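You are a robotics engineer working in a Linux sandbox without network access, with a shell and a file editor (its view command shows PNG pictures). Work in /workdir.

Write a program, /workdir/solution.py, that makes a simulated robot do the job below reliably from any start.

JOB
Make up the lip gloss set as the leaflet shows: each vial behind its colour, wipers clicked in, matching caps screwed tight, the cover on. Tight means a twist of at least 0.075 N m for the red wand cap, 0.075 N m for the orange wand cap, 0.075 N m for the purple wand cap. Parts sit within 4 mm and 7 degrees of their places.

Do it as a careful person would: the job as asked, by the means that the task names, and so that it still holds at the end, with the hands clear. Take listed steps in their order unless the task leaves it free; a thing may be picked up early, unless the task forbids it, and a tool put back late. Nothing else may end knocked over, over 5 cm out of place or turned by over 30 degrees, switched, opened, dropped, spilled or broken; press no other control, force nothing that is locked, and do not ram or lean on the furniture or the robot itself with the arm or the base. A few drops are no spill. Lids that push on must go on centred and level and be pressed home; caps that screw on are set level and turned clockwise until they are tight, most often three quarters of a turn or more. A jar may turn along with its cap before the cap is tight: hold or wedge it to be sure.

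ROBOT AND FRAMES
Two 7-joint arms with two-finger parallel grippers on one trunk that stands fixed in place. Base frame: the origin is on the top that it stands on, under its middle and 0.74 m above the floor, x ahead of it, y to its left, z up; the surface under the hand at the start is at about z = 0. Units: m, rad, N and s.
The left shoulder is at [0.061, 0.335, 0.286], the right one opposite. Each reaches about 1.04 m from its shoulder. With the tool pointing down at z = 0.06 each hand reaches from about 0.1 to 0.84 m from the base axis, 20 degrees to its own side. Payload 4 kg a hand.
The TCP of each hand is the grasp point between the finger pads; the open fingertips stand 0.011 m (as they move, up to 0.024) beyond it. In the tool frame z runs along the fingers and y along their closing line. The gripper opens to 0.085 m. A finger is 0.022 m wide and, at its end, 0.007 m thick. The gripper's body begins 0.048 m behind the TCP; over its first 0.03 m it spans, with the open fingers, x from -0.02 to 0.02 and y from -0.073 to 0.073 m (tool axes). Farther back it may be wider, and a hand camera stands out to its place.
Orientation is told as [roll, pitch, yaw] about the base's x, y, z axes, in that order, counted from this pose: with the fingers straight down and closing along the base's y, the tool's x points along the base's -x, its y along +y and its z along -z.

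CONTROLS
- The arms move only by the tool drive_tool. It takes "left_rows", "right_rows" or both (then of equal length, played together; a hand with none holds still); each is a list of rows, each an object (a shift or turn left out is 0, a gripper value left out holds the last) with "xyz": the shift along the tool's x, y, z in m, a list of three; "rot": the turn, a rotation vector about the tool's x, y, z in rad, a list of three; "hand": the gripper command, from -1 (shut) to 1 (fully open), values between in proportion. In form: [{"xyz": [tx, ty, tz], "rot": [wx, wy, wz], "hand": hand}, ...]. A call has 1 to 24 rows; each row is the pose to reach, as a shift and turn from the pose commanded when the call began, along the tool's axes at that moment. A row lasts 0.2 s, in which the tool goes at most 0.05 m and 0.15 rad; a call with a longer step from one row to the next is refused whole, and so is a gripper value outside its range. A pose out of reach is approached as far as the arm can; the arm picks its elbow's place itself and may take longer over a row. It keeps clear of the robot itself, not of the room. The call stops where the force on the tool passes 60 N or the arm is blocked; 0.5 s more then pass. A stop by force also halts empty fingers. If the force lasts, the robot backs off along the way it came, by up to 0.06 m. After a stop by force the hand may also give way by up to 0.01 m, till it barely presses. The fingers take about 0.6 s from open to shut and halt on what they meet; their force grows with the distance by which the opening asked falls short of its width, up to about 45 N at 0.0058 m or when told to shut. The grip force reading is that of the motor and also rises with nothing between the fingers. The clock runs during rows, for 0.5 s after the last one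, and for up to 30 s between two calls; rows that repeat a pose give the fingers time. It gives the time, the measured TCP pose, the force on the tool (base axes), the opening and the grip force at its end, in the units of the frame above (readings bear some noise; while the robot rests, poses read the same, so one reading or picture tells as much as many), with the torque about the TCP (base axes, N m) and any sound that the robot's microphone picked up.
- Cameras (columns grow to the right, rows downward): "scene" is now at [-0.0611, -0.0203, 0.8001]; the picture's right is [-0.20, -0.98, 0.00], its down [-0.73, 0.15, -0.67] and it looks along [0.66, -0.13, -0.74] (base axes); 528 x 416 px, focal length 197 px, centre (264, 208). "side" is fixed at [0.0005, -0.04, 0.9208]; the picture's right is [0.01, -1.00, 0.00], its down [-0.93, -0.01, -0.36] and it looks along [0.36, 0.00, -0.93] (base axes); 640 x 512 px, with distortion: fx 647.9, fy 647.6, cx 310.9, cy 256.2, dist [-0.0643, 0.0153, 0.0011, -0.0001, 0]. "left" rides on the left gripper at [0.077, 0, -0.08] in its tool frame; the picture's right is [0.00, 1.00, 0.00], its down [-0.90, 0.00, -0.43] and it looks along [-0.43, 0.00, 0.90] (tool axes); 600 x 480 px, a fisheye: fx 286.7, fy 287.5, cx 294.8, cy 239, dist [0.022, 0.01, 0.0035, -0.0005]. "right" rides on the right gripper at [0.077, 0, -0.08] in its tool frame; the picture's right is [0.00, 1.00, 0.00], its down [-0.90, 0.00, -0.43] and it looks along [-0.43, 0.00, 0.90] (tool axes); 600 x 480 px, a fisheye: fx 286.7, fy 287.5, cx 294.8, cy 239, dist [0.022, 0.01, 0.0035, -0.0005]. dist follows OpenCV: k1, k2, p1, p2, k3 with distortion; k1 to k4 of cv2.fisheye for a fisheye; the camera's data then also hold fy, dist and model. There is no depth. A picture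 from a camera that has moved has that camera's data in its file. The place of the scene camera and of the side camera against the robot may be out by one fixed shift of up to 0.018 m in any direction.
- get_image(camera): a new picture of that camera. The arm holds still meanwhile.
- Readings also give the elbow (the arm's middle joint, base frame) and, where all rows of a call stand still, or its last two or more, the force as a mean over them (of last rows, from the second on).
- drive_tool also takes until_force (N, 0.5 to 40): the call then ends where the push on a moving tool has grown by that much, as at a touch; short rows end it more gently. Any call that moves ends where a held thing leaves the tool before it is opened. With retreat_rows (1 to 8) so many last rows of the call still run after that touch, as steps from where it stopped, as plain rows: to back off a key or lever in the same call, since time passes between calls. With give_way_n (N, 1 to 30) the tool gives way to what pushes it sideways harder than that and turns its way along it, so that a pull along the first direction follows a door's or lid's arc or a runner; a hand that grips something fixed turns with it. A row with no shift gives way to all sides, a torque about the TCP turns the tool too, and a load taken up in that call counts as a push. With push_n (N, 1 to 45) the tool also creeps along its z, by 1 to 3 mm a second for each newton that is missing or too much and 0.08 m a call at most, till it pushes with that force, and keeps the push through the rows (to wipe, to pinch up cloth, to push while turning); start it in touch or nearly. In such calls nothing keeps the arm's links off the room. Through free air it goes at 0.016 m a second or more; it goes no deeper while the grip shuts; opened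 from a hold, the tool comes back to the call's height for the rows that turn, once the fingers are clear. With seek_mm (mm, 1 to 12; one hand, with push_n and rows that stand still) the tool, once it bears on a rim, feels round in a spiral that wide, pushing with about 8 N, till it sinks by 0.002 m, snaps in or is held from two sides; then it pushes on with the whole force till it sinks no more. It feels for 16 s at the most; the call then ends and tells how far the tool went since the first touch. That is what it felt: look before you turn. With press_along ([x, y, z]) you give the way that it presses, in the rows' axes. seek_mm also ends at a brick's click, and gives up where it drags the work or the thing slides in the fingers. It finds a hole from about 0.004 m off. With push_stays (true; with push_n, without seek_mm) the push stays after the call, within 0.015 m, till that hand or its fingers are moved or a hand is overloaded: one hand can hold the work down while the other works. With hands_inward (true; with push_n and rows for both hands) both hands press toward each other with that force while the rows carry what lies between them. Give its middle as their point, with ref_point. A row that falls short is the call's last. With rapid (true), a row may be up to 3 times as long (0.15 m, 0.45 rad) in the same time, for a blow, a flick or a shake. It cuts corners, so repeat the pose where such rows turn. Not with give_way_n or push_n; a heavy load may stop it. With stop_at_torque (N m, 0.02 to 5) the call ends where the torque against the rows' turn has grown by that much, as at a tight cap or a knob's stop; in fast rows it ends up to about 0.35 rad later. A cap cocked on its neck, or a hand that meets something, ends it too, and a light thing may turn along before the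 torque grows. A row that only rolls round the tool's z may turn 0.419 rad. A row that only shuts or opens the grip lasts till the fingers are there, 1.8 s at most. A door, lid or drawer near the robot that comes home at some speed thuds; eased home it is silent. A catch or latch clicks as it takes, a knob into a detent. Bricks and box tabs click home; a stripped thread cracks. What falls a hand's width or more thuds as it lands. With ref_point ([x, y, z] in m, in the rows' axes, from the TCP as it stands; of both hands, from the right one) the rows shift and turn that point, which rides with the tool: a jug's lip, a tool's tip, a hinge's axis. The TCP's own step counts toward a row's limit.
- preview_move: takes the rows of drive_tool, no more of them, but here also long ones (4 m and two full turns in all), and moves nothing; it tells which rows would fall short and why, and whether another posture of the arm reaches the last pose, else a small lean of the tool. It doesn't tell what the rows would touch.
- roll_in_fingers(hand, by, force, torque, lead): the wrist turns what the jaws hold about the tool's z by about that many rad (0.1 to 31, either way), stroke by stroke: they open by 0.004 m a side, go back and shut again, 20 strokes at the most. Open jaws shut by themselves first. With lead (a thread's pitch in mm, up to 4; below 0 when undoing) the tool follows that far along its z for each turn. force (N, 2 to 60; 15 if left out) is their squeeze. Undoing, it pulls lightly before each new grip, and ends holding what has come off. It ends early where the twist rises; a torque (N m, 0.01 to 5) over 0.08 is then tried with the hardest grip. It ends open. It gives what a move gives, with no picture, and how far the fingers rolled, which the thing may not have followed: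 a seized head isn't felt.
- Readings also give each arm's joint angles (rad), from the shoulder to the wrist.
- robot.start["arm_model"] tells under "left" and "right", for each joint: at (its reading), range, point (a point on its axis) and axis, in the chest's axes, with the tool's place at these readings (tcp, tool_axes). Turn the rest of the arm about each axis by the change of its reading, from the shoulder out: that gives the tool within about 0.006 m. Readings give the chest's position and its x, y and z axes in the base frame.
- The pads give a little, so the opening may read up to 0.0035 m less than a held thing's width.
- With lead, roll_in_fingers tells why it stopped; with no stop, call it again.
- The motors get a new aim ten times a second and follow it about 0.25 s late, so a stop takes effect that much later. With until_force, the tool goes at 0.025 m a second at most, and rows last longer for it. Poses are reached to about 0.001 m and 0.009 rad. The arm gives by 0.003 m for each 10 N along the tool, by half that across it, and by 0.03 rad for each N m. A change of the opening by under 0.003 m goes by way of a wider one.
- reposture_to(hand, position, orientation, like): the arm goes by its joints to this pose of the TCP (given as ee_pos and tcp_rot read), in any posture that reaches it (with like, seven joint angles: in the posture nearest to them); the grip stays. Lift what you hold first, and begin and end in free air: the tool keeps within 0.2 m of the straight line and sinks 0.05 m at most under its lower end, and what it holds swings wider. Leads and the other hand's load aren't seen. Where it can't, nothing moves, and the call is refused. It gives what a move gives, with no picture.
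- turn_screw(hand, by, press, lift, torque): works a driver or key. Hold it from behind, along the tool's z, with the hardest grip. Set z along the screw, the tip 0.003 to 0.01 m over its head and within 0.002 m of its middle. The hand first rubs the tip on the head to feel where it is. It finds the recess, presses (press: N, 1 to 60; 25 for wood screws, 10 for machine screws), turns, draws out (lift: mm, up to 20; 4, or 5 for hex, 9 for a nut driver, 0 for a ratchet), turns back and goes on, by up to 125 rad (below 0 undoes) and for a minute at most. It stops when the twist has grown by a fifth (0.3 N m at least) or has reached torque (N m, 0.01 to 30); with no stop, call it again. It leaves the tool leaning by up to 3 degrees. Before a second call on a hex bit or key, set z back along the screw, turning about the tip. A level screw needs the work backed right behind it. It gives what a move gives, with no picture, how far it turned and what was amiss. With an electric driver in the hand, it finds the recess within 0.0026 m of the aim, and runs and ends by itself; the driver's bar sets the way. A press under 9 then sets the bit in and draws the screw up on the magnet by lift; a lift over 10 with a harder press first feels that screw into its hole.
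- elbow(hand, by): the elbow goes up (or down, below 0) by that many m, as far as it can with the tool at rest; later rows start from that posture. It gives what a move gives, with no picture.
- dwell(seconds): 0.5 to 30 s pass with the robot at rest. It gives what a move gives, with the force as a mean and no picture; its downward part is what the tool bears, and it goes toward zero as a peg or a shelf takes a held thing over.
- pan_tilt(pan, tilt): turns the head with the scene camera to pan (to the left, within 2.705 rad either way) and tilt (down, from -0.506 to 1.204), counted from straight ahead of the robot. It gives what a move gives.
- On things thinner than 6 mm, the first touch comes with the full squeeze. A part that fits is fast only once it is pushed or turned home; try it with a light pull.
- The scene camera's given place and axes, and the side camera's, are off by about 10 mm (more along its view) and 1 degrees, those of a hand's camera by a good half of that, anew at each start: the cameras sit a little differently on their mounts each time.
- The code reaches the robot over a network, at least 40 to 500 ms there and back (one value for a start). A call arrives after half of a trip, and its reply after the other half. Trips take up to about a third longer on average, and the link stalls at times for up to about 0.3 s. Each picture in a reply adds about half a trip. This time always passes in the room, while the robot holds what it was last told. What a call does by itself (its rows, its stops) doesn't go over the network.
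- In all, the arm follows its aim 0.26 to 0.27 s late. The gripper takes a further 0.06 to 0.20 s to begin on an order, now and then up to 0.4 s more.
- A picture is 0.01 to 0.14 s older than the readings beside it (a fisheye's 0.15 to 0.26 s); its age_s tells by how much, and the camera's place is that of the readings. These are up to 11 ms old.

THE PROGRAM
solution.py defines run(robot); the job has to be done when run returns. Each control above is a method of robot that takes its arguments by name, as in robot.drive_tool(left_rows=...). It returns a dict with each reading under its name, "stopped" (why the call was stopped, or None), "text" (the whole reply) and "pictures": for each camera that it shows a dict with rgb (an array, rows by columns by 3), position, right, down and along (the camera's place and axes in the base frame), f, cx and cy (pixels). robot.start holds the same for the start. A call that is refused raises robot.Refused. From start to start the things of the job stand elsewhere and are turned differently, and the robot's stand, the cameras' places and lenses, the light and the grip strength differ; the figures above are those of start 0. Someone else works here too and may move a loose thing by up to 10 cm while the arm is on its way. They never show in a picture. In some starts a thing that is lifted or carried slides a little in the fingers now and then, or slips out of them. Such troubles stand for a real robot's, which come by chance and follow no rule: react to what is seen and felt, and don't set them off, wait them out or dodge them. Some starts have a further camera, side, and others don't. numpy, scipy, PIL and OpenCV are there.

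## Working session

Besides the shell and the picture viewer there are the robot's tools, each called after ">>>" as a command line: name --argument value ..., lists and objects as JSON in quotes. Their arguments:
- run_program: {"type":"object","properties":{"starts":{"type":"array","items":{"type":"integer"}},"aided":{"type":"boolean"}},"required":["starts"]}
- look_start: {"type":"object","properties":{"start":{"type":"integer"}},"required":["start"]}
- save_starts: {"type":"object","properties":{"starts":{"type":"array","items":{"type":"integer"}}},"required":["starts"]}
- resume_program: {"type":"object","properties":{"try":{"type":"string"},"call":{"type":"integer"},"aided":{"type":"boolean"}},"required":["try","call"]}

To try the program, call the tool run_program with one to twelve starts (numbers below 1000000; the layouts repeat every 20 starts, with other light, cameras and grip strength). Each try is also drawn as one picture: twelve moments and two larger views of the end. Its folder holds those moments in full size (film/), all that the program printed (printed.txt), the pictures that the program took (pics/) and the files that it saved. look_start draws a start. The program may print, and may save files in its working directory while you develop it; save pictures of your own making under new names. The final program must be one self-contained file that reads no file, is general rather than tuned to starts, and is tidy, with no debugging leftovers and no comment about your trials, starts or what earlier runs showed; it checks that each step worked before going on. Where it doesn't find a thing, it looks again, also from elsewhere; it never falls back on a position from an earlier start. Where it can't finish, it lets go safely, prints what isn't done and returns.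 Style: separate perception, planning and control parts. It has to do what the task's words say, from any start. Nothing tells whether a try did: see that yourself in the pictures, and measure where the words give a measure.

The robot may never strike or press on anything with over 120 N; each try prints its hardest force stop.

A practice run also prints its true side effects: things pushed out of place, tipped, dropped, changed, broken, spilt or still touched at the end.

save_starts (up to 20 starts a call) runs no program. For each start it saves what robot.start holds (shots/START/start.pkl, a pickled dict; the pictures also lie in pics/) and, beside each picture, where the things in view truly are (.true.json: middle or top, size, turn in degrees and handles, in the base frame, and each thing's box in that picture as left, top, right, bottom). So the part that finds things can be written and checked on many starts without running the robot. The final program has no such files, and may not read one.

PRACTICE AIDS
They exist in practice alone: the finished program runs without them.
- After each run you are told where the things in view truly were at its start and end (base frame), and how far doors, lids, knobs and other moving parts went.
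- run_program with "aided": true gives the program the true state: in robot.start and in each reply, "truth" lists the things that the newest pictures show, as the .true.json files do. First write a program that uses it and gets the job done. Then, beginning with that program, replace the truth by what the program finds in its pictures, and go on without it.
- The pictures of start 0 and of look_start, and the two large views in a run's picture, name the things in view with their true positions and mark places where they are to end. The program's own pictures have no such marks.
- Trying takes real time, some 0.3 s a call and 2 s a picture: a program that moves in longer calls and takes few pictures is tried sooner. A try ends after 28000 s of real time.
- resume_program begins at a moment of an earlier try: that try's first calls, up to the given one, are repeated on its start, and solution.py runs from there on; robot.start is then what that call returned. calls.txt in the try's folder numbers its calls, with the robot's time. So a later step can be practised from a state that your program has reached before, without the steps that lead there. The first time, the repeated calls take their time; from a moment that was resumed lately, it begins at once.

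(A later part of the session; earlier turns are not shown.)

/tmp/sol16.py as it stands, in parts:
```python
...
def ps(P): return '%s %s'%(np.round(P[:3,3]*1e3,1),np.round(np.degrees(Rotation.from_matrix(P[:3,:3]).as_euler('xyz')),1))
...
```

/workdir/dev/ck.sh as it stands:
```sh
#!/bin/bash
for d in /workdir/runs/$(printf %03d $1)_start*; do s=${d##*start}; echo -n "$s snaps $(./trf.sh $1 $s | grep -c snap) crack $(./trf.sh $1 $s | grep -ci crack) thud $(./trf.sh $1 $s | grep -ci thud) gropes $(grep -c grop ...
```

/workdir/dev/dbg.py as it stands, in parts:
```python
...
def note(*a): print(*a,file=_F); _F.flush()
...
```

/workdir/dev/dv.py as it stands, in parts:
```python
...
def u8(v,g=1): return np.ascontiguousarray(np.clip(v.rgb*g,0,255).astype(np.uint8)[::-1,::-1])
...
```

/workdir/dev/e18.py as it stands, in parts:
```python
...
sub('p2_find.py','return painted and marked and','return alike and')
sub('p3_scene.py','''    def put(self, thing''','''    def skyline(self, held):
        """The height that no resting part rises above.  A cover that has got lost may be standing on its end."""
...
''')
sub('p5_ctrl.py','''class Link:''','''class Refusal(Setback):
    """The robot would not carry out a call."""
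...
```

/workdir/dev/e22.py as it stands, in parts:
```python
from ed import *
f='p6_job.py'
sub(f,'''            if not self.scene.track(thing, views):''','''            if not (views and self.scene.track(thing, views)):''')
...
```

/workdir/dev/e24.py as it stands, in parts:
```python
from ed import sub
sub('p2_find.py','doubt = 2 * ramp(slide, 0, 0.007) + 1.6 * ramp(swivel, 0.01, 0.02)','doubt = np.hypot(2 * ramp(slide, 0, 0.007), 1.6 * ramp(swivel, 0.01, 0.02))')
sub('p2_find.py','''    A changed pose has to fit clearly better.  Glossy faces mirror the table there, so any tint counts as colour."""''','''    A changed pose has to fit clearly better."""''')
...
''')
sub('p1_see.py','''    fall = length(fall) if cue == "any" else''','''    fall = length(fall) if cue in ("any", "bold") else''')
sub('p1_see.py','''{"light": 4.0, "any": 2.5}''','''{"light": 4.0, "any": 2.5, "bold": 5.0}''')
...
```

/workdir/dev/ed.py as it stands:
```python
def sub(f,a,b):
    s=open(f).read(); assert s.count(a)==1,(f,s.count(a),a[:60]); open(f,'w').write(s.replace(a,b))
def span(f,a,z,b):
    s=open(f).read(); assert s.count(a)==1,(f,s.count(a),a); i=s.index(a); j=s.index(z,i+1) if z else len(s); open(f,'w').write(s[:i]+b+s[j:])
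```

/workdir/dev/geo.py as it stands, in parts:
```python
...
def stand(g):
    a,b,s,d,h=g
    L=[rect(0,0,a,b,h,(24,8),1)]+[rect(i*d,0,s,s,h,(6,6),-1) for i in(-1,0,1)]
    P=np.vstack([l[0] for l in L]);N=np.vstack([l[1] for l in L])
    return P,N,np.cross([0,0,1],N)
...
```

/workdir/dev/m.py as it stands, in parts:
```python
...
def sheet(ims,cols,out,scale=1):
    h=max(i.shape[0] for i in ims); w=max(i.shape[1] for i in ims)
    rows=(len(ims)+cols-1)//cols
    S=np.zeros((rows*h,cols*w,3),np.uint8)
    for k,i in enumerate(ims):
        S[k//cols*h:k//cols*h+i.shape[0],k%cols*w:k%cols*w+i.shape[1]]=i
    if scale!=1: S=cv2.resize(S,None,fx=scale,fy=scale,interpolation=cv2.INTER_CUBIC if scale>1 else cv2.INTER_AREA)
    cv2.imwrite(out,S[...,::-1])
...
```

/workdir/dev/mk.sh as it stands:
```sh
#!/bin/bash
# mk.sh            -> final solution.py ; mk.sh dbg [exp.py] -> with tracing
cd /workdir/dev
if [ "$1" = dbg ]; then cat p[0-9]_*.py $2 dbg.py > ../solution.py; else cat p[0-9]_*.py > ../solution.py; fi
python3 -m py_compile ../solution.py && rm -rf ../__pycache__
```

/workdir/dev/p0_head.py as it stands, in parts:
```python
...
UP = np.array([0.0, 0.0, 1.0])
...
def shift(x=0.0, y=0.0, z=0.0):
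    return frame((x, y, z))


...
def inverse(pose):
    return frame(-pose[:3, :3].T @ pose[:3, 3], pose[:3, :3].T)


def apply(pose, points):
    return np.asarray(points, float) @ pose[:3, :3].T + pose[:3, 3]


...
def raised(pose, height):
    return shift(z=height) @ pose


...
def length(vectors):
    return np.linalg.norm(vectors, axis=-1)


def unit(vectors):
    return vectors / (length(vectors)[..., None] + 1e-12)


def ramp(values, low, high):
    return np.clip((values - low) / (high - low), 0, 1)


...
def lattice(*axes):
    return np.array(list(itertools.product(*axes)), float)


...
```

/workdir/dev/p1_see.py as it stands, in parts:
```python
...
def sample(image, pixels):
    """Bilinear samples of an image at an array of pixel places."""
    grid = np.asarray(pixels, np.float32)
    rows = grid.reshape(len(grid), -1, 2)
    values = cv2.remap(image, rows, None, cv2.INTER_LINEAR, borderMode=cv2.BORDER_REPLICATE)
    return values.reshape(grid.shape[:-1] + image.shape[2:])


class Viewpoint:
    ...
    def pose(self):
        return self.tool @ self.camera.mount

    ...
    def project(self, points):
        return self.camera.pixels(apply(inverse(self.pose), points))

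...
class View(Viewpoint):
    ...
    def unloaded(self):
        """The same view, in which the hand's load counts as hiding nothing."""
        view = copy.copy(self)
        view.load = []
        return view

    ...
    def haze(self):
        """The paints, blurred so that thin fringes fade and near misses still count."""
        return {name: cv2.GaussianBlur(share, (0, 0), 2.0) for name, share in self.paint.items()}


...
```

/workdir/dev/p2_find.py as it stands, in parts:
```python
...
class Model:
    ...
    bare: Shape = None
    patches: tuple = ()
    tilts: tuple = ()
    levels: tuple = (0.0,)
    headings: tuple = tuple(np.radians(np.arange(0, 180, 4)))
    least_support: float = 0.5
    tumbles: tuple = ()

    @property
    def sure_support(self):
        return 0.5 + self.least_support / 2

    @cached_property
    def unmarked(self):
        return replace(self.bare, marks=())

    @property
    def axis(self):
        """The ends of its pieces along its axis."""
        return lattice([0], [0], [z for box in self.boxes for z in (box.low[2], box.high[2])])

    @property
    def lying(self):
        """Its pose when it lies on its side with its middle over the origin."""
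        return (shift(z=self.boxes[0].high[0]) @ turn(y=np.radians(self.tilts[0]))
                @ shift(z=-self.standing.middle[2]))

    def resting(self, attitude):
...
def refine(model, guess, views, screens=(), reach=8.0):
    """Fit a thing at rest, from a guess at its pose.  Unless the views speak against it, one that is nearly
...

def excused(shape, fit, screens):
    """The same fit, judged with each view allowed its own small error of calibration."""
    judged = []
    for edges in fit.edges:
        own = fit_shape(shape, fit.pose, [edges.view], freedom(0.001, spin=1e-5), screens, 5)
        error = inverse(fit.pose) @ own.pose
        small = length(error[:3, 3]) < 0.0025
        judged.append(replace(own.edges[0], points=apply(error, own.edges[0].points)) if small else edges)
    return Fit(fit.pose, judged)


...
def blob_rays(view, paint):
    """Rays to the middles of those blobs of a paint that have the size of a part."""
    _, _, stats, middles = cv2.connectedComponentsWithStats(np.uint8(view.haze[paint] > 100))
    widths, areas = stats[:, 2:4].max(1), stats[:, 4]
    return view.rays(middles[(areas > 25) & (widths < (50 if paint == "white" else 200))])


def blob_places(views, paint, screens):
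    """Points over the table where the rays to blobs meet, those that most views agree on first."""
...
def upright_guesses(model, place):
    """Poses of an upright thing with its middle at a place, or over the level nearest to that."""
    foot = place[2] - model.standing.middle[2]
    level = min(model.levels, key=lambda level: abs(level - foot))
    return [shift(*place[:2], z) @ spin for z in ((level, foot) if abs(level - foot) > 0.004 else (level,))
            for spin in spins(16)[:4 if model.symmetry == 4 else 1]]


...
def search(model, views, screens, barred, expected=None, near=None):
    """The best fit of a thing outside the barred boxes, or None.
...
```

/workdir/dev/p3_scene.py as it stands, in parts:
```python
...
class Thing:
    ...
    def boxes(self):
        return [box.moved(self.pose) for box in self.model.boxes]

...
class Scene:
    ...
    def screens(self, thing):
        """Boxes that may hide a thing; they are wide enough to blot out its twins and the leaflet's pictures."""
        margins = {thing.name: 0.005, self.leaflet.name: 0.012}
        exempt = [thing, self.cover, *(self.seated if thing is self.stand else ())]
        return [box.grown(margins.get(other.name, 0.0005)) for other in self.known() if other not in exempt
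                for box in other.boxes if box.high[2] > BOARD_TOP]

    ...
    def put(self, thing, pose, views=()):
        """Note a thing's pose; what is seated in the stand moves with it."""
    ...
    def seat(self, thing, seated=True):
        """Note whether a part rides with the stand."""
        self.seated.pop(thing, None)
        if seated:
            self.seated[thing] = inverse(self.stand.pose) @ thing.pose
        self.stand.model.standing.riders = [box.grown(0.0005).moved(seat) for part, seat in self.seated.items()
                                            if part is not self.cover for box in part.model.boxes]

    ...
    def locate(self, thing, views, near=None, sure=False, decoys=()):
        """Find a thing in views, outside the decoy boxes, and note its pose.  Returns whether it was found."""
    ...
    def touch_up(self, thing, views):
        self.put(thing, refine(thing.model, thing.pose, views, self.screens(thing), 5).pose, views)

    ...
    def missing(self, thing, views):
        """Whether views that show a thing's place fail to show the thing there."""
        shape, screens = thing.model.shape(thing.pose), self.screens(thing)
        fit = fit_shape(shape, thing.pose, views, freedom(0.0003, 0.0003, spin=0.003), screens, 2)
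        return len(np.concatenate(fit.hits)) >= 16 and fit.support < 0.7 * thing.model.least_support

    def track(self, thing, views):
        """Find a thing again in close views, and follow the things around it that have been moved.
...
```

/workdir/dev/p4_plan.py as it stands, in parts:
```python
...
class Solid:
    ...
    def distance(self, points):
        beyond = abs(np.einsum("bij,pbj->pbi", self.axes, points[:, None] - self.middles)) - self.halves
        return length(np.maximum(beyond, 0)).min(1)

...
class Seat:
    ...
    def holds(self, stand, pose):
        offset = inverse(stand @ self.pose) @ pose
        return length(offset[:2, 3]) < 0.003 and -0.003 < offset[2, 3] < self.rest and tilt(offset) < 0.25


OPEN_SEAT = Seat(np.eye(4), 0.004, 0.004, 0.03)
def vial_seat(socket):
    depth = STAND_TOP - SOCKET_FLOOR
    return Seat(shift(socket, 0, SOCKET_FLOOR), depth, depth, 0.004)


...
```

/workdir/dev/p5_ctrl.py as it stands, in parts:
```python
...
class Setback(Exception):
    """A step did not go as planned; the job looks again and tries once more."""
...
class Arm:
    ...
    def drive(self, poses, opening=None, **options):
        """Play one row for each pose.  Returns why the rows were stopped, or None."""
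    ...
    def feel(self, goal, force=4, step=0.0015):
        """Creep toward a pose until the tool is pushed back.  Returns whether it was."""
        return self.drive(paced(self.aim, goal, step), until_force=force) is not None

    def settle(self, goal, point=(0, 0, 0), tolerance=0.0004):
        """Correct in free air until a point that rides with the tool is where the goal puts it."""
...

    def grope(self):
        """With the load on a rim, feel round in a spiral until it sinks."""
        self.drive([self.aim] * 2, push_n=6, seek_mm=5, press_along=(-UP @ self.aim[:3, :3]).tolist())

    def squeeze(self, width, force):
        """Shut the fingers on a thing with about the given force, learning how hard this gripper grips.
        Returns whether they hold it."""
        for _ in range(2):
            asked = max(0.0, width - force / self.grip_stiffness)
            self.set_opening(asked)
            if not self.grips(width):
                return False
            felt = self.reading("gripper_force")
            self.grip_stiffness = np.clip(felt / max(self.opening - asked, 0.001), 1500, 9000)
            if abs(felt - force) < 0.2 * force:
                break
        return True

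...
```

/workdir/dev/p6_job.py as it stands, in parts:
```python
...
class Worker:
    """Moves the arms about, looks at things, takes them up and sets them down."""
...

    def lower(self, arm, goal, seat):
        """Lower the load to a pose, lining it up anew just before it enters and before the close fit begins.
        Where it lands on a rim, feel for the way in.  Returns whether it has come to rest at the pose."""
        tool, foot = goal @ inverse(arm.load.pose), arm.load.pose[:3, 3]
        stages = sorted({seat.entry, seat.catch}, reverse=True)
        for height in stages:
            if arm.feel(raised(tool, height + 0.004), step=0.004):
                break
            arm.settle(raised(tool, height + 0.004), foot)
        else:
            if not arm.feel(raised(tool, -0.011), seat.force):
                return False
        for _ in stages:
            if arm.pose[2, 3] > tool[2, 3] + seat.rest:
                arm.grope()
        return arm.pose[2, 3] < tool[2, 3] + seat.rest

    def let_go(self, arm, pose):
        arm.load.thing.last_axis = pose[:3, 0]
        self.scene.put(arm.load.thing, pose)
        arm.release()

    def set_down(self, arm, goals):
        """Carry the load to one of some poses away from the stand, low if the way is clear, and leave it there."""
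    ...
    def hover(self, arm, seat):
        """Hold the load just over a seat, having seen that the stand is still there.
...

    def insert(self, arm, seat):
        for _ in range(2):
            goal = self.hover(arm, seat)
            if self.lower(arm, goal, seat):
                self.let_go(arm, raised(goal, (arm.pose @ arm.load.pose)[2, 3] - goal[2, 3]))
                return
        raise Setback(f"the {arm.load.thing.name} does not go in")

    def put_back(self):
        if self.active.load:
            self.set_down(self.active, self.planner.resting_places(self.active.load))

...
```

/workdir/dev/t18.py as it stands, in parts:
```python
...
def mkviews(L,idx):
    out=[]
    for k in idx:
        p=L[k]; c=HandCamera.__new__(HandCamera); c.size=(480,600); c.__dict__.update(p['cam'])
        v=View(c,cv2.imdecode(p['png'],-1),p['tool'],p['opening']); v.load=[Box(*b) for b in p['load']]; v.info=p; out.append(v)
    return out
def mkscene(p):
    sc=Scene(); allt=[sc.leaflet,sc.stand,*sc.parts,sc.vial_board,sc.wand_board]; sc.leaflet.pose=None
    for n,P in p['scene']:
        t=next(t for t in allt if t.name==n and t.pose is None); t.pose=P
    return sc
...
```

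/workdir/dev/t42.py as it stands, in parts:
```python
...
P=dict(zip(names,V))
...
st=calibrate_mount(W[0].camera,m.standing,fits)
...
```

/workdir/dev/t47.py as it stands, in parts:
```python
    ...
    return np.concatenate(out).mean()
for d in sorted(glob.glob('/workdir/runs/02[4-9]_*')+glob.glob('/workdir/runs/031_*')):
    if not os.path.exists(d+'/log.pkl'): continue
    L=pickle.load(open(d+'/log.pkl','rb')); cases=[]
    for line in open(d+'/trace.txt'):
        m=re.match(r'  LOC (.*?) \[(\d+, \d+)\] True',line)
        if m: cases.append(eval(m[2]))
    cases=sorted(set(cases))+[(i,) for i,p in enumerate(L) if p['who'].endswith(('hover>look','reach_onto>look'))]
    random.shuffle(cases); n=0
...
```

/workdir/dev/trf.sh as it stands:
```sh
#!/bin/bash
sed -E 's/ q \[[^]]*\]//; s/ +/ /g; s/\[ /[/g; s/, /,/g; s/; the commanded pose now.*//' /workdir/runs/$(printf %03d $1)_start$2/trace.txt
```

```bash
cd /workdir/dev && cat > e25.py <<'EOF'
from ed import sub,span
sub('p1_see.py','''    @property
    def witnesses(self):''','''    @property
    def contrast(self):
        """How strongly the views change across the outline, from 0 to 1."""
        changes = [[0.0]]
        for e in (e for e in self.edges if len(e.points)):
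            pixels = e.view.project(apply(self.pose, e.points))
            inside, outside = (sample(e.view.rgb, pixels + k * e.normals) for k in (-1.5, 1.5))
            changes.append(length(inside - outside))
        return ramp(np.concatenate(changes), 10, 50).mean()

    @property
    def witnesses(self):''')
sub('p2_find.py','''def excused(shape''','''def refine_stand(model, guess, views, screens):
    """Fit the stand, which may have been pushed a little.  Its many parallel edges also bear out poses
    that are some way off, so try it further across and along, and take what has clearly the most contrast."""
    fit = refine(model, guess, views, screens)
    for offsets in (lattice([0], (-0.006, 0.006)), lattice((-0.016, -0.008, 0.008, 0.016), [0])):
        rival = max((refine(model, fit.pose @ shift(*offset), views, screens) for offset in offsets),
                    key=lambda other: other.contrast)
        if rival.contrast > fit.contrast + 0.035:
            fit = rival
    return fit


def excused(shape''')
sub('p3_scene.py','''            return False
        self.put(thing, fit.pose, [edges.view for edges in fit.edges])
''','''            return False
        views = [edges.view for edges in fit.edges]
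        if thing is self.stand:
            fit = refine_stand(thing.model, fit.pose, views, screens)
        self.put(thing, fit.pose, views)
''')
sub('p3_scene.py','''        return len(np.concatenate(fit.hits)) >= 16 and fit.support < 0.7 * thing.model.least_support
''','''        if len(np.concatenate(fit.hits)) < 16:
            return False
        best = refine_stand(thing.model, thing.pose, views, screens) if thing is self.stand else fit
        return fit.support < 0.7 * thing.model.least_support or length((best.pose - fit.pose)[:3, 3]) > 0.003
''')
span('p5_ctrl.py','    def grope(self):','    def squeeze','''    def grope(self):
        """With the load on a rim, feel round in a spiral until it sinks.  The spiral may run on too far,
        so come back toward its middle, which takes the strain off the load and centres the fingers."""
        start = self.pose
        self.drive([self.aim] * 2, push_n=6, seek_mm=5, press_along=(-UP @ self.aim[:3, :3]).tolist())
        way = (self.pose - start)[:3, 3]
        aside = unit(way[:2]) * min(length(way[:2]), 0.0015)
        self.settle(shift(*aside, way[2] + 0.002) @ start, tolerance=0.0007)

''')
span('p6_job.py','    def lower(self','    def let_go','''    def lower(self, arm, goal, seat):
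        """Lower the load to a pose, lining it up anew just before it enters and before the close fit begins.
        Where it bumps, press on; where it sticks on a rim, feel for the way in.  Returns whether it has gone in."""
        def height():
            return arm.pose[2, 3] - tool[2, 3]

        tool, foot = goal @ inverse(arm.load.pose), arm.load.pose[:3, 3]
        stages = sorted({seat.entry, seat.catch}, reverse=True)
        for stage in stages:
            if arm.feel(raised(tool, stage + 0.004), step=0.004):
                break
            arm.settle(raised(tool, stage + 0.004), foot)
        for force in [seat.force] + [max(seat.force, 7)] * 2 * len(stages):
            before = height()
            if not arm.feel(raised(arm.aim, -before - 0.011), force):
                return False
            if height() < seat.rest:
                break
            if height() > max(before - 0.0015, seat.catch - 0.003):
                arm.grope()
        return height() < max(seat.rest, seat.catch - 0.003)

''')
EOF
python3 e25.py && python3 t42.py 2>&1 | tail -22; cat /tmp/o44.txt | awk '/<<</ || !/tilt 0/'
```

```text
[Grip(width=0.022, force=22, height=0.032, lean=0.0, shy=0.0, yaw=0.0, twist=0.0, aside=0.0, play=0.015, offset=0.0), Grip(width=0.022, force=22, height=0.034, lean=20, shy=-0.003, yaw=0.0, twist=0.0, aside=0.0, play=0.015, offset=0.0)]
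85 held [0.02 0.01 1.64] [-0. -0. -0.] 0.81
85 0.78/116 best [ 0.02  0.29 -0.  ] [ 0.  -0.  -0.3] 0.76
   confirm True [306.41  20.64   0.  ] [  0.    0.  133.8]
115 held [ -5.65  -0.1  -16.58] [-0.   9.4  0. ] 0.91
115 0.66/188 best [ 0.31  0.28 -0.  ] [-0.  -0.   0.4] 0.65
   confirm True [306.38  20.68   0.  ] [  0.    0.  133.9]
122 held [ 0.   -0.04  0.16] [-0. -0.  0.] 0.48
122 0.41/187 best [ 1.81  7.29 -0.  ] [-0.  -0.   3.4] 0.69
   confirm False [306.38  20.68   0.  ] [  0.    0.  133.9]
(125, 128) 0.46/516 best [1.11 7.33 0.  ] [-0.  -0.   3.6] 0.88
   track True [300.32  16.4    0.  ] [  0.    0.  137.4]
131 held [ -4.77  -0.16 -16.54] [-0.   8.7 -0. ] 0.88
131 0.63/188 best [ 0.58  0.21 -0.  ] [-0.  -0.   0.5] 0.63
   confirm True [300.17  16.55   0.  ] [  0.    0.  137.5]
157 held [0.04 0.02 0.31] [ 0. -0. -0.] 0.92
157 0.75/196 best [ 0.36  0.02 -0.  ] [-0.  -0.   0.1] 0.73
   confirm True [300.08  16.64   0.  ] [  0.    0.  137.5]
0.54/572 best [10.49 -0.33  0.  ] [ 0.  -0.  -0.2] 0.65
023_start11:37 purple vial sup 0.97 fit -18.4 felt -16.2 tilt 1.5 
023_start9:112 cover sup 0.40 fit 2.3 felt -8.3 tilt 0.0   <<<
```

```bash
cd /workdir/dev && python3 - <<'EOF'
from ed import sub
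sub('p6_job.py','''        stages = sorted({seat.entry, seat.catch}, reverse=True)
''','''        stages, inside = sorted({seat.entry, seat.catch}, reverse=True), max(seat.rest, seat.catch - 0.006)
''')
sub('p6_job.py','max(before - 0.0015, seat.catch - 0.003)','max(before - 0.0015, inside)')
sub('p6_job.py','return height() < max(seat.rest, seat.catch - 0.003)','return height() < inside')
EOF
cat >> t42.py <<'EOF'
sc.put(o,sc.stand.pose@vial_seat(0).pose); t=time.time(); print(sc.track(o,vs),ps(sc.stand.pose),ps(o.pose),vial_seat(0).holds(sc.stand.pose,o.pose),time.time()-t)
EOF
python3 t42.py | tail -1
cat > t48.py <<'EOF'
# is a jogged belief about the stand corrected by track, and is a right one left alone?
from t18 import *
import random
random.seed(2); rng=np.random.default_rng(0)
R=[]
for d in sorted(glob.glob('/workdir/runs/02[4-9]_*')+glob.glob('/workdir/runs/031_*')):
    if not os.path.exists(d+'/log.pkl'): continue
    L=pickle.load(open(d+'/log.pkl','rb')); cases=[]
    for line in open(d+'/trace.txt'):
        m=re.match(r'  LOC (.*?) \[(\d+, \d+)\] True',line)
        if m: cases.append(eval(m[2]))
    cases=sorted(set(cases))+[(i,) for i,p in enumerate(L) if p['who'].endswith(('hover>look','reach_onto>look'))]
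    random.shuffle(cases); n=0
    for idx in cases:
        if idx[-1]+1>=len(L) or n>=5: continue
        sc=mkscene(L[idx[-1]+1]); st=sc.stand
        if st.pose is None: continue
        V=mkviews(L,idx); far=length((V[0].tool[:3,3]-st.middle)[:2])
        if far>.2: continue
        for p in sc.parts:
            if p.pose is not None and st.boxes[0].distance(np.r_[p.pose[:2,3],.01])<0 and not (len(idx)==1 and L[idx[0]]['held'] and p.name==L[idx[0]]['held'][0]): sc.seat(p)
        if L[idx[0]]['held'] and L[idx[0]]['held'][0]=='cover': V=[V[0].unloaded()]
        n+=1; P=st.pose; st.last_axis=P[:3,0]
        alarm=sc.missing(st,V)
        if alarm:
            ok=sc.locate(st,V,st.middle,sure=far>.1) if len(V)>1 else None
            print('ALARM',d[-10:],idx,L[idx[0]]['who'],'%.2f'%far,ok,ps(inverse(P)@st.pose),flush=True)
        if far>.1: continue
        a=rng.choice([0,np.pi,rng.uniform(0,6.3)]); r=rng.uniform(.005,.014)
        sc.put(st,P@shift(r*np.cos(a),r*np.sin(a)))
        seen=sc.missing(st,V); err=np.nan
        if len(V)>1:
            sc.locate(st,V,st.middle) if seen else sc.touch_up(st,V)
            err=length((st.pose-P)[:3,3])
            if err>.002: print('WRONG',d[-10:],idx,L[idx[0]]['who'],seen,'%.1f %.0f'%(r*1e3,np.degrees(a)),ps(inverse(P)@st.pose),flush=True)
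        R.append((len(V),alarm,seen,err<.002))
R=np.array(R,float)
for k in (1,2): print(k,(R[:,0]==k).sum(),R[R[:,0]==k,1:].mean(0))
EOF
time python3 t48.py;  cat /tmp/o44.txt | awk '/<<</ || !/tilt 0/'
```

```text
False [292.49  24.05   0.  ] [  0.    0.  137.4] [300.08  16.64  13.  ] [  0.    0.  137.5] False 5.7092108726501465
ALARM 31_start71 (105,) fit_cover>insert>hover>look 0.01 None [0. 0. 0.] [0. 0. 0.]
ALARM 31_start75 (43,) fit_wiper>insert>hover>look 0.03 None [0. 0. 0.] [0. 0. 0.]
1 94 [0.02 0.98 0.  ]
2 69 [0. 1. 1.]
023_start11:37 purple vial sup 0.97 fit -18.4 felt -16.2 tilt 1.5 
023_start9:112 cover sup 0.40 fit 2.3 felt -8.3 tilt 0.0   <<<
025_start53:92 purple cap sup 0.91 fit 0.2 felt 3.2 tilt 0.1   <<<
026_start59:27 red vial sup 0.91 fit -24.5 felt -18.7 tilt 0.8   <<<
031_start75:91 cover sup 0.80 fit 0.1 felt -3.1 tilt 0.1   <<<
vial [0.36 0.63 0.81 0.91]
wiper [0.47 0.6  0.71 0.82]
cap [0.39 0.47 0.62 0.73]
cover [0.4  0.71 0.74 0.8 ]

real	6m33.842s
user	6m30.475s
sys	0m0.307s
real	5m14.980s
user	5m11.076s
sys	0m2.185s
```

```bash
cd /workdir/dev && cat >> t42.py <<'EOF'
print([np.round(p*1e3) for p in blob_places(vs,'orange',sc.screens(o))], [len(blob_rays(v,'orange')) for v in vs])
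for pl in blob_places(vs,'orange',sc.screens(o))[:2]:
    for g in upright_guesses(o.model,pl):
        f=refine(o.model,g,vs,sc.screens(o)); print(ps(g),ps(f.pose),f.support)
sheet([np.dstack([v.haze['orange']]*3)[::-1,::-1]//2+u8(v)//2 for v in vs],2,'/workdir/view/a.png',1)
EOF
python3 t42.py | tail -n +17
```

```text
157 0.75/196 best [ 0.36  0.02 -0.  ] [-0.  -0.   0.1] 0.73
   confirm True [300.08  16.64   0.  ] [  0.    0.  137.5]
0.54/572 best [10.49 -0.33  0.  ] [ 0.  -0.  -0.2] 0.65
False [292.49  24.05   0.  ] [  0.    0.  137.4] [300.08  16.64  13.  ] [  0.    0.  137.5] False 5.707109689712524
[array([429.,  80.,  69.]), array([400.,  51., 124.]), array([308.,  10.,  92.]), array([ 213., -188.,   58.]), array([293.,  -4.,  37.])] [7, 12]
[428.95  79.65   9.  ] [0. 0. 0.] [426.24  83.67   9.  ] [ -0.   -0.  -18.4] 0.21232876712328766
[428.95  79.65   9.  ] [ 0.   0.  22.5] [425.96  83.93   9.  ] [-0.   0.  -1.8] 0.1780821917808219
[428.95  79.65   9.  ] [ 0.  0. 45.] [426.22  84.01   9.  ] [-0.  -0.  71.2] 0.18493150684931506
[428.95  79.65   9.  ] [ 0.   0.  67.5] [426.16  83.82   9.  ] [-0.   0.  71.7] 0.2054794520547945
[428.95  79.65  38.93] [0. 0. 0.] [428.38  75.68  38.63] [-0.  -0.   1.5] 0.09615384615384616
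[428.95  79.65  38.93] [ 0.   0.  22.5] [430.29  77.69  36.36] [ 0.  -0.  26.3] 0.1134020618556701
[428.95  79.65  38.93] [ 0.  0. 45.] [430.24  77.69  36.3 ] [ 0.  -0.  49.2] 0.12121212121212122
[428.95  79.65  38.93] [ 0.   0.  67.5] [428.57  75.97  38.41] [ 0.  -0.  71.6] 0.09615384615384616
[399.71  50.7    9.  ] [0. 0. 0.] [402.77  52.04   9.  ] [-0.   0.   4.7] 0.09803921568627451
[399.71  50.7    9.  ] [ 0.   0.  22.5] [402.42  52.1    9.  ] [ 0.   0.  15.2] 0.12337662337662338
[399.71  50.7    9.  ] [ 0.  0. 45.] [399.07  53.54  13.35] [ 0.   0.  30.5] 0.14193548387096774
[399.71  50.7    9.  ] [ 0.   0.  67.5] [402.79  52.72   9.  ] [ 0.  0. 64.] 0.12
[399.71  50.7   93.51] [0. 0. 0.] [401.2   50.99  93.68] [-0.  -0.   0.1] 0.01818181818181818
[399.71  50.7   93.51] [ 0.   0.  22.5] [391.18  41.    84.59] [-0.   0.  30.5] 0.08074534161490683
[399.71  50.7   93.51] [ 0.  0. 45.] [401.09  47.96  92.22] [-0.  -0.  28.1] 0.017699115044247787
[399.71  50.7   93.51] [ 0.   0.  67.5] [398.16  49.21  93.51] [-0.   0.  68.2] 0.017241379310344827
```

View /workdir/view/a.png

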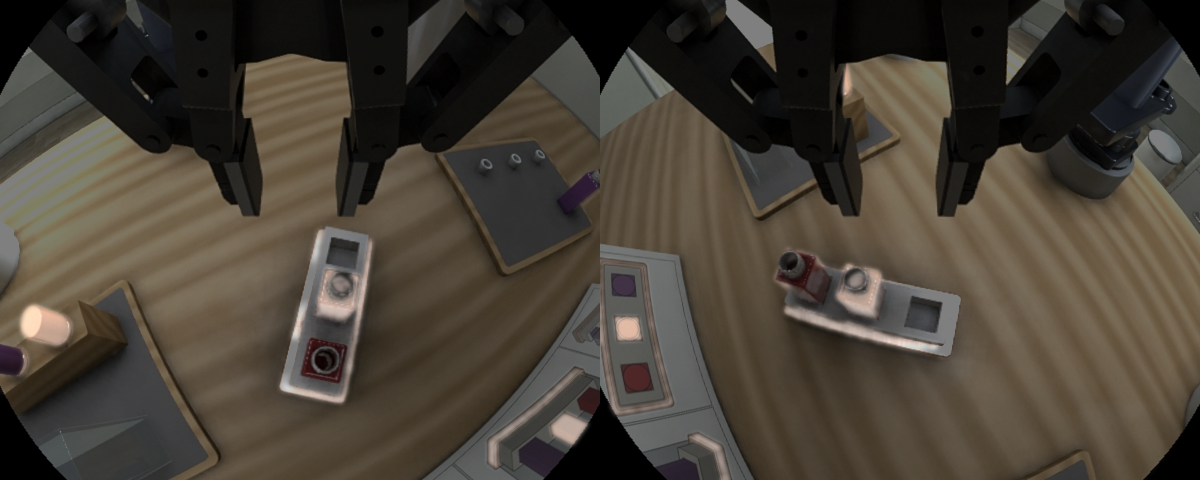

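```bash
cd /workdir/dev && python3 - <<'EOF'
from ed import sub,span
span('p6_job.py','    def insert(self','    def put_back','''    def insert(self, arm, seat):
        part = arm.load.thing
        for _ in range(2):
            goal = self.hover(arm, seat)
            if self.lower(arm, goal, seat):
                self.let_go(arm, raised(goal, (arm.pose @ arm.load.pose)[2, 3] - goal[2, 3]))
                self.scene.seat(part)
                return
        raise Setback(f"the {part.name} does not go in")

''')
EOF
grep -n "seated" p4_plan.py p6_job.py; cat > xaim.py <<'EOF'

# practice only: aim every insertion wrongly by 1.2 to 3 mm
_rng=np.random.default_rng(5)
_lower=Worker.lower
def _bad(self,arm,goal,seat):
    if seat is not OPEN_SEAT:
        a,r=_rng.uniform(0,6.28),_rng.uniform(.0012,.003)
        note('  AIM OFF %.1f %.1f'%(r*np.cos(a)*1e3,r*np.sin(a)*1e3)); goal=shift(r*np.cos(a),r*np.sin(a))@goal
    return _lower(self,arm,goal,seat)
Worker.lower=_bad
EOF
./mk.sh dbg xaim.py
```

```text
p4_plan.py:354:        hosts = [other for other in self.scene.seated if length(other.pose[:2, 3] - goal[:2, 3]) < 0.005]
p4_plan.py:472:        ignored = [self.scene.stand, *self.scene.seated]
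p4_plan.py:485:        obstacles = self.space(self.arms[0], ignored=[thing, *self.scene.seated]).obstacles
p6_job.py:287:        """Bring an empty hand straight over a seated thing.  Returns the arm and the tool pose at
```

>>> run_program --starts '[71,75,6,9]' --aided true

```text
start 71: the program ran to its end; ended at 1537 s after 557 calls; force stops 0; side effects: none; picture: runs/036_start71/film.png
truly, at the start (base frame, m): gloss stand middle [0.306, 0.02, 0.015], turned 134.0 degrees; red gloss vial middle [0.338, 0.277, 0.044], turned -118.0 degrees; orange gloss vial middle [0.325, 0.238, 0.044], turned -104.0 degrees; purple gloss vial middle [0.351, 0.345, 0.044], turned -104.0 degrees; clear cover middle [0.328, -0.212, 0.058], turned -84.0 degrees; white wiper middle [0.28, 0.362, 0.017], turned -104.0 degrees; red wand cap middle [0.24, -0.277, 0.055], turned -84.0 degrees; white wiper middle [0.267, 0.309, 0.017], turned -104.0 degrees; orange wand cap middle [0.228, -0.167, 0.055], turned -84.0 degrees; white wiper middle [0.254, 0.255, 0.017], turned -104.0 degrees; purple wand cap middle [0.234, -0.222, 0.055], turned -84.0 degrees; gloss set leaflet middle [0.545, 0.093, 0.133], turned -88.0 degrees; vial board middle [0.304, 0.3, 0.009], turned -104.0 degrees; wand board middle [0.279, -0.217, 0.032], turned -84.0 degrees
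truly, at the end (base frame, m): gloss stand middle [0.307, 0.02, 0.015], turned 132.0 degrees; red gloss vial middle [0.335, -0.012, 0.048], turned 130.0 degrees; orange gloss vial middle [0.307, 0.02, 0.048], turned -140.0 degrees; purple gloss vial middle [0.279, 0.051, 0.048], turned 130.0 degrees; clear cover middle [0.307, 0.019, 0.061], turned -48.0 degrees; white wiper middle [0.279, 0.051, 0.078], turned -41.0 degrees; red wand cap middle [0.335, -0.012, 0.063], turned 4.0 degrees; white wiper middle [0.307, 0.02, 0.078], turned -104.0 degrees; orange wand cap middle [0.307, 0.02, 0.063], turned 4.0 degrees; white wiper middle [0.335, -0.012, 0.078], turned -69.0 degrees; purple wand cap middle [0.279, 0.051, 0.063], turned 4.0 degrees; vial board middle [0.304, 0.3, 0.009], turned -104.0 degrees; wand board middle [0.279, -0.217, 0.032], turned -84.0 degrees; gloss set leaflet middle [0.545, 0.093, 0.133], turned -88.0 degrees
Trying again: the purple vial slipped out of the fingers
Trying again: the wiper is not in its place
Trying again: the wiper is not in its place
The set is made up.

start 75: the program ran to its end; ended at 1301 s after 503 calls; force stops 0; side effects: none; picture: runs/036_start75/film.png
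truly, at the start (base frame, m): gloss stand middle [0.298, 0.039, 0.015], turned -29.0 degrees; red gloss vial middle [0.345, 0.293, 0.044], turned -93.0 degrees; orange gloss vial middle [0.342, 0.238, 0.044], turned -93.0 degrees; purple gloss vial middle [0.328, 0.343, 0.044], turned -15.0 degrees; clear cover middle [0.37, -0.255, 0.058], turned -104.0 degrees; white wiper middle [0.275, 0.352, 0.017], turned -93.0 degrees; red wand cap middle [0.265, -0.286, 0.055], turned -104.0 degrees; white wiper middle [0.272, 0.297, 0.017], turned -93.0 degrees; orange wand cap middle [0.291, -0.179, 0.055], turned -104.0 degrees; white wiper middle [0.284, 0.238, 0.017], turned 161.0 degrees; purple wand cap middle [0.278, -0.232, 0.055], turned -104.0 degrees; gloss set leaflet middle [0.549, 0.044, 0.133], turned -91.0 degrees; wand board middle [0.322, -0.243, 0.032], turned -104.0 degrees; vial board middle [0.31, 0.295, 0.009], turned -93.0 degrees
truly, at the end (base frame, m): gloss stand middle [0.211, 0.025, 0.015], turned -30.0 degrees; red gloss vial middle [0.174, 0.046, 0.048], turned 150.0 degrees; orange gloss vial middle [0.211, 0.025, 0.048], turned -121.0 degrees; purple gloss vial middle [0.247, 0.004, 0.048], turned 58.0 degrees; clear cover middle [0.21, 0.025, 0.061], turned -30.0 degrees; white wiper middle [0.247, 0.004, 0.078], turned -175.0 degrees; red wand cap middle [0.174, 0.046, 0.063], turned -107.0 degrees; white wiper middle [0.211, 0.025, 0.078], turned -120.0 degrees; orange wand cap middle [0.211, 0.025, 0.063], turned -137.0 degrees; white wiper middle [0.174, 0.046, 0.078], turned 161.0 degrees; purple wand cap middle [0.247, 0.004, 0.063], turned -137.0 degrees; vial board middle [0.31, 0.294, 0.009], turned -93.0 degrees; wand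 board middle [0.322, -0.243, 0.032], turned -104.0 degrees
Trying again: the red vial slipped out of the fingers
Trying again: the red vial is no longer where it was
Trying again: the purple vial slipped out of the fingers
The set is made up.

start 6: the program ran to its end; ended at 1188 s after 459 calls; force stops 0; side effects: none; picture: runs/036_start6/film.png
truly, at the start (base frame, m): gloss stand middle [0.188, -0.051, 0.015], turned 35.0 degrees; red gloss vial middle [0.299, 0.208, 0.044], turned -107.0 degrees; orange gloss vial middle [0.282, 0.155, 0.044], turned -107.0 degrees; purple gloss vial middle [0.315, 0.261, 0.044], turned -107.0 degrees; clear cover middle [0.357, -0.316, 0.058], turned -161.0 degrees; white wiper middle [0.257, 0.285, 0.017], turned 58.0 degrees; red wand cap middle [0.252, -0.353, 0.055], turned -90.0 degrees; white wiper middle [0.229, 0.229, 0.017], turned -107.0 degrees; orange wand cap middle [0.252, -0.243, 0.055], turned -90.0 degrees; white wiper middle [0.203, 0.161, 0.017], turned 68.0 degrees; purple wand cap middle [0.252, -0.298, 0.055], turned -90.0 degrees; gloss set leaflet middle [0.501, -0.023, 0.133], turned -91.0 degrees; wand board middle [0.297, -0.298, 0.032], turned -90.0 degrees; vial board middle [0.265, 0.218, 0.009], turned -107.0 degrees
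truly, at the end (base frame, m): gloss stand middle [0.189, -0.056, 0.015], turned 39.0 degrees; red gloss vial middle [0.157, -0.082, 0.048], turned -51.0 degrees; orange gloss vial middle [0.189, -0.056, 0.048], turned 127.0 degrees; purple gloss vial middle [0.222, -0.03, 0.048], turned 127.0 degrees; clear cover middle [0.189, -0.056, 0.061], turned -141.0 degrees; white wiper middle [0.222, -0.03, 0.078], turned -52.0 degrees; red wand cap middle [0.157, -0.082, 0.063], turned -27.0 degrees; white wiper middle [0.189, -0.056, 0.078], turned -62.0 degrees; orange wand cap middle [0.189, -0.056, 0.063], turned -88.0 degrees; white wiper middle [0.157, -0.082, 0.078], turned 73.0 degrees; purple wand cap middle [0.222, -0.03, 0.063], turned -63.0 degrees; wand board middle [0.297, -0.298, 0.032], turned -90.0 degrees; vial board middle [0.265, 0.218, 0.009], turned -107.0 degrees; gloss set leaflet middle [0.501, -0.023, 0.133], turned -91.0 degrees
The set is made up.

start 9: the program ran to its end; ended at 1078 s after 431 calls; force stops 0; side effects: none; picture: runs/036_start9/film.png
truly, at the start (base frame, m): gloss stand middle [0.256, 0.008, 0.015], turned -180.0 degrees; red gloss vial middle [0.369, 0.327, 0.044], turned -108.0 degrees; orange gloss vial middle [0.352, 0.274, 0.044], turned -108.0 degrees; purple gloss vial middle [0.385, 0.379, 0.044], turned -108.0 degrees; clear cover middle [0.357, -0.154, 0.058], turned -95.0 degrees; white wiper middle [0.316, 0.401, 0.017], turned -108.0 degrees; red wand cap middle [0.258, -0.201, 0.055], turned -95.0 degrees; white wiper middle [0.286, 0.366, 0.017], turned -142.0 degrees; orange wand cap middle [0.267, -0.091, 0.055], turned -95.0 degrees; white wiper middle [0.282, 0.297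, 0.017], turned -108.0 degrees; purple wand cap middle [0.262, -0.146, 0.055], turned -95.0 degrees; wand board middle [0.307, -0.15, 0.032], turned -95.0 degrees; gloss set leaflet middle [0.564, 0.053, 0.133], turned -90.0 degrees; vial board middle [0.335, 0.337, 0.009], turned -108.0 degrees
truly, at the end (base frame, m): gloss stand middle [0.257, 0.007, 0.015], turned 178.0 degrees; red gloss vial middle [0.299, 0.006, 0.048], turned 86.0 degrees; orange gloss vial middle [0.257, 0.007, 0.048], turned -93.0 degrees; purple gloss vial middle [0.215, 0.008, 0.048], turned -94.0 degrees; clear cover middle [0.257, 0.007, 0.061], turned 178.0 degrees; white wiper middle [0.215, 0.008, 0.078], turned -179.0 degrees; red wand cap middle [0.299, 0.006, 0.063], turned -67.0 degrees; white wiper middle [0.257, 0.007, 0.078], turned -140.0 degrees; orange wand cap middle [0.257, 0.007, 0.063], turned -156.0 degrees; white wiper middle [0.299, 0.006, 0.078], turned -149.0 degrees; purple wand cap middle [0.215, 0.008, 0.063], turned -126.0 degrees; vial board middle [0.335, 0.337, 0.009], turned -108.0 degrees; wand board middle [0.307, -0.15, 0.032], turned -95.0 degrees; gloss set leaflet middle [0.564, 0.053, 0.133], turned -90.0 degrees
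The set is made up.
```

```bash
cd /workdir/runs; for f in 036_*/trace.txt; do echo == $f; grep -E 'AIM|insert>lower|insert>let_go|SETBACK|thud|crack' $f | python3 -c "
import sys,re
row=''
for l in sys.stdin:
    if 'AIM' in l: print(row); row=l.strip()[8:]+': '; continue
    if 'SETBACK' in l: row+='\n   '+l.strip()[:60]; continue
    m=re.search(r'[LR] \[\s*([-\d.]+)\s+([-\d.]+)\s+([-\d.]+)\s*\].*? F \[(.*?)\]',l); who=l.split()[2].split('>')
    if 'insert' not in who or 'hover' in who: row+=' THUD'; continue
    x,y,z=map(float,m.groups()[:3])
    if row.endswith(': '): x0,y0=x,y; row+=who[0][4:]+' '
    k=who[-1][0].upper() if who[-1]!='settle' else ('s' if 'grope' in who else '')
    if k: row+=' %s(%.0f,%.0f,%.0f%s)'%(k,x-x0,y-y0,z,(' f%.0f'%max(abs(float(a)) for a in m[4].split(',')[:2])) if max(abs(float(a)) for a in m[4].split(',')[:2])>2 else '')
print(row)"; done
```

```text
== 036_start6/trace.txt

0.9 -2.5: vial  F(0,0,90) F(1,-1,86) F(1,-1,86) G(-1,3,68) s(-1,2,70 f2) s(0,0,70 f3) F(0,0,69 f4) S(0,-1,68)
-1.7 -0.2: vial  F(0,0,90) F(0,-1,85 f2) F(1,-1,68) S(0,-2,68)
1.8 0.6: vial  F(0,0,90) F(0,-0,86) F(0,-0,86) G(-3,-1,69) s(-2,-1,71) F(-2,-1,69) S(-1,-1,69)
-1.1 0.7: wiper  F(0,0,118) F(-0,-1,105) S(-0,-1,105)
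2.9 0.9: wiper  F(0,0,116) F(1,-0,112) F(1,-0,112) G(0,-2,106) s(0,-1,108) F(-0,-2,106) S(-0,-2,106)
-0.9 -1.3: wiper  F(0,0,117) F(-1,-0,104) S(-1,-0,104)
-2.7 1.2: cap  F(0,0,172) F(-0,-1,122) F(1,0,117) F(1,1,111) S(1,1,111)
2.2 -1.6: cap  F(0,0,171) F(0,-1,166) F(0,-1,166) G(1,-6,108) s(0,-4,108) s(-0,-3,109 f2) s(-0,-2,110 f3) s(0,-2,110 f3) F(0,-2,108) S(1,-0,108)
-1.6 1.3: cap  F(0,0,171) F(-2,1,122) F(-1,0,116) F(-1,-0,110) S(-2,-0,110)
-0.6 -1.2: cover  F(0,0,198) F(-0,-1,123) F(0,0,102) S(-1,-1,102)
== 036_start71/trace.txt

0.9 -2.5: vial  F(0,0,92) F(0,-1,87) F(0,-1,87) G(-2,1,69) s(-2,1,70 f3) s(-2,0,71 f2) F(-1,0,69 f3) S(-0,-1,69)
-1.7 -0.2: vial  F(0,0,95) F(1,0,88) F(1,0,71 f3) S(0,0,71) THUD
   SETBACK the purple vial slipped out of the fingers
   SETBACK reposture_to was refused: it found no way there; not
1.8 0.6: vial  F(0,0,96) F(-1,-1,90) F(-1,-1,90) G(-2,-0,76) s(-2,-0,78 f2) s(-2,-1,77 f2) s(-2,1,78) s(-2,0,78) F(-2,0,76) S(-0,0,76)
-1.1 0.7: wiper  F(0,0,118) F(0,0,112) F(0,0,104) S(0,0,104)
2.9 0.9: wiper  F(0,0,117) F(-0,-1,111) F(-1,-0,107) S(-1,-0,107)
   SETBACK the wiper is not in its place
-0.9 -1.3: wiper  F(0,0,116) F(-0,-1,102) S(-0,-1,102)
-2.7 1.2: wiper  F(0,0,117) F(-0,0,111) F(0,1,109) S(-0,0,109)
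   SETBACK the wiper is not in its place
2.2 -1.6: wiper  F(0,0,111) F(-1,1,98) S(-0,1,97)
-1.6 1.3: cap  F(0,0,170) F(0,1,120) F(-0,0,110) S(-0,0,110)
-0.6 -1.2: cap  F(0,0,171) F(1,1,120) F(1,1,110) S(0,1,110)
-1.6 -0.6: cap  F(0,0,170) F(0,0,121) F(1,2,110) S(1,2,110)
1.0 -0.9: cover  F(0,0,204) F(1,0,130) F(-0,0,113) F(0,0,113) F(-0,0,113) F(-0,0,113) F(-0,0,113) S(-0,0,113)
== 036_start75/trace.txt
 THUD
   SETBACK the red vial slipped out of the fingers
   SETBACK the red vial is no longer where it was
0.9 -2.5: vial  F(0,0,93) F(0,1,90) F(0,1,90) G(0,4,72) s(-0,3,74 f2) s(0,2,74 f2) F(-0,2,72 f2) S(2,1,72)
-1.7 -0.2: vial  F(0,0,89) F(0,-2,68) S(-0,-2,68) THUD
   SETBACK the purple vial slipped out of the fingers
1.8 0.6: vial  F(0,0,90) F(-0,-0,88) F(-0,-1,71) S(-0,-1,71)
-1.1 0.7: wiper  F(0,0,117) F(0,0,104) S(-0,1,104)
2.9 0.9: wiper  F(0,0,117) F(0,-1,113) F(-1,-1,106) S(-1,-2,106)
-0.9 -1.3: wiper  F(0,0,118) F(-1,-0,112) F(0,-1,103) S(-1,-1,103)
-2.7 1.2: cap  F(0,0,172) F(-2,1,166) F(-2,1,166) G(2,0,110) s(-1,0,111) s(-0,1,111) F(-0,1,110) S(-2,2,110)
2.2 -1.6: cap  F(0,0,171) F(-2,-1,121) F(-1,1,110) S(0,-0,110)
-1.6 1.3: cap  F(0,0,172) F(1,4,122) F(1,2,117) F(-0,3,117) G(4,-4,109 f6) s(-1,-3,109 f2) s(-0,-2,109 f3) s(1,2,111 f3) F(0,2,109 f2) S(1,4,109)
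-0.6 -1.2: cover  F(0,0,197) F(-1,-3,124) F(-1,-2,119) F(-1,-0,119) G(2,1,101) s(1,0,102) F(1,0,101) S(0,1,101)
== 036_start9/trace.txt

0.9 -2.5: vial  F(0,0,92) F(1,-1,86) F(1,-1,86) G(1,2,69) s(0,1,70 f3) s(0,-1,71) s(1,-0,72 f2) s(1,-0,72 f3) F(1,-1,69 f3) S(2,1,69)
-1.7 -0.2: vial  F(0,0,110) F(-2,-1,85) S(-2,-1,85)
1.8 0.6: vial  F(0,0,91) F(-1,-1,86) F(-1,-1,86) G(-2,1,69) s(-2,-0,71) s(-2,-0,70 f2) s(-2,1,71 f2) F(-1,0,69 f3) S(-1,1,68)
-1.1 0.7: wiper  F(0,0,117) F(1,0,105) S(1,0,105)
2.9 0.9: wiper  F(0,0,116) F(1,0,112) F(1,0,105) S(1,1,105)
-0.9 -1.3: wiper  F(0,0,118) F(-1,-1,106) S(-1,-1,106)
-2.7 1.2: cap  F(0,0,172) F(-2,-1,168) F(-1,-2,168) G(2,-1,111) s(1,-1,113 f3) s(1,-1,113) s(0,-2,114 f2) F(-1,-2,112) S(-2,-2,112)
2.2 -1.6: cap  F(0,0,172) F(2,1,121) F(0,1,111) S(0,0,111)
-1.6 1.3: cap  F(0,0,171) F(0,0,121) F(1,1,116) F(1,0,110) S(1,0,110)
-0.6 -1.2: cover  F(0,0,197) F(-1,1,123) F(-1,1,102) S(0,1,102)
```

```bash
cd /workdir/dev; ./ck.sh 36; grep -nE 'SETBACK|LOC (red vial|stand)|make_room|shove|rearrange' ../runs/036_start75/trace.txt | cut -c1-170 | sed 's/ F \[.*//' | head -40
```

```text
6 snaps 3 crack 0 thud 0 gropes 12 twists: 0.195 0.262 0.153 
71 snaps 3 crack 0 thud 1 gropes 8 twists: 0.137 0.165 0.122 
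75 snaps 3 crack 0 thud 2 gropes 12 twists: 0.200 0.148 0.112 
9 snaps 3 crack 0 thud 0 gropes 13 twists: 0.168 0.135 0.125 
49:  LOC red vial [0, 1, 2, 3, 4, 5] True sup 0.81 3.2s [344.8 292.2   9.5] [-0.   0.  -1.8] ERR [-0.2 -0.8  0.5] yaw -93.0 tilt 0
65:  LOC red vial [22, 23] True sup 0.93 0.1s [344.5 292.6   9. ] [ 0.   0.  -3.5] ERR [-0.5 -0.4  0. ] yaw -93.0 tilt 0
76:  SETBACK the red vial slipped out of the fingers
81:  LOC red vial [26, 25] True sup 0.75 4.4s [295.6 101.2  10.9] [42.1 90.   0. ] ERR [-1.4 -2.2 -0.1] yaw 138.0 tilt 90
88:  LOC red vial [27, 28, 29] True sup 0.67 3.4s [294.9 101.6  10.9] [40.8 90.   0. ] ERR [-1.6 -1.3 -0.1] yaw 138.0 tilt 90
94:  SETBACK the red vial is no longer where it was
102:  LOC stand [31, 32, 33] True sup 0.81 2.0s [208.4  26.5   0. ] [  0.   0. -28.] ERR [-0.6 -0.5  0. ] yaw -28.0 tilt 0
103:  LOC red vial [31, 32, 33] True sup 0.59 2.8s [294.6 101.2  10.9] [41.7 90.   0. ] ERR [-2.3 -2.  -0.1] yaw 138.0 tilt 90
139:  LOC red vial [36, 37] True sup 0.74 1.6s [172.4  44.4  12.1] [  0.   -0.  152.4] ERR [-0.6 -0.6 -0.9] yaw 152.0 tilt 0
191:  SETBACK the purple vial slipped out of the fingers
```

```bash
cd /workdir/dev; mkdir -p bak36; cp p[0-9]_*.py bak36/; ./mk.sh dbg; awk 'length>120' p[0-9]_*.py
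```

```text
(no output)
```

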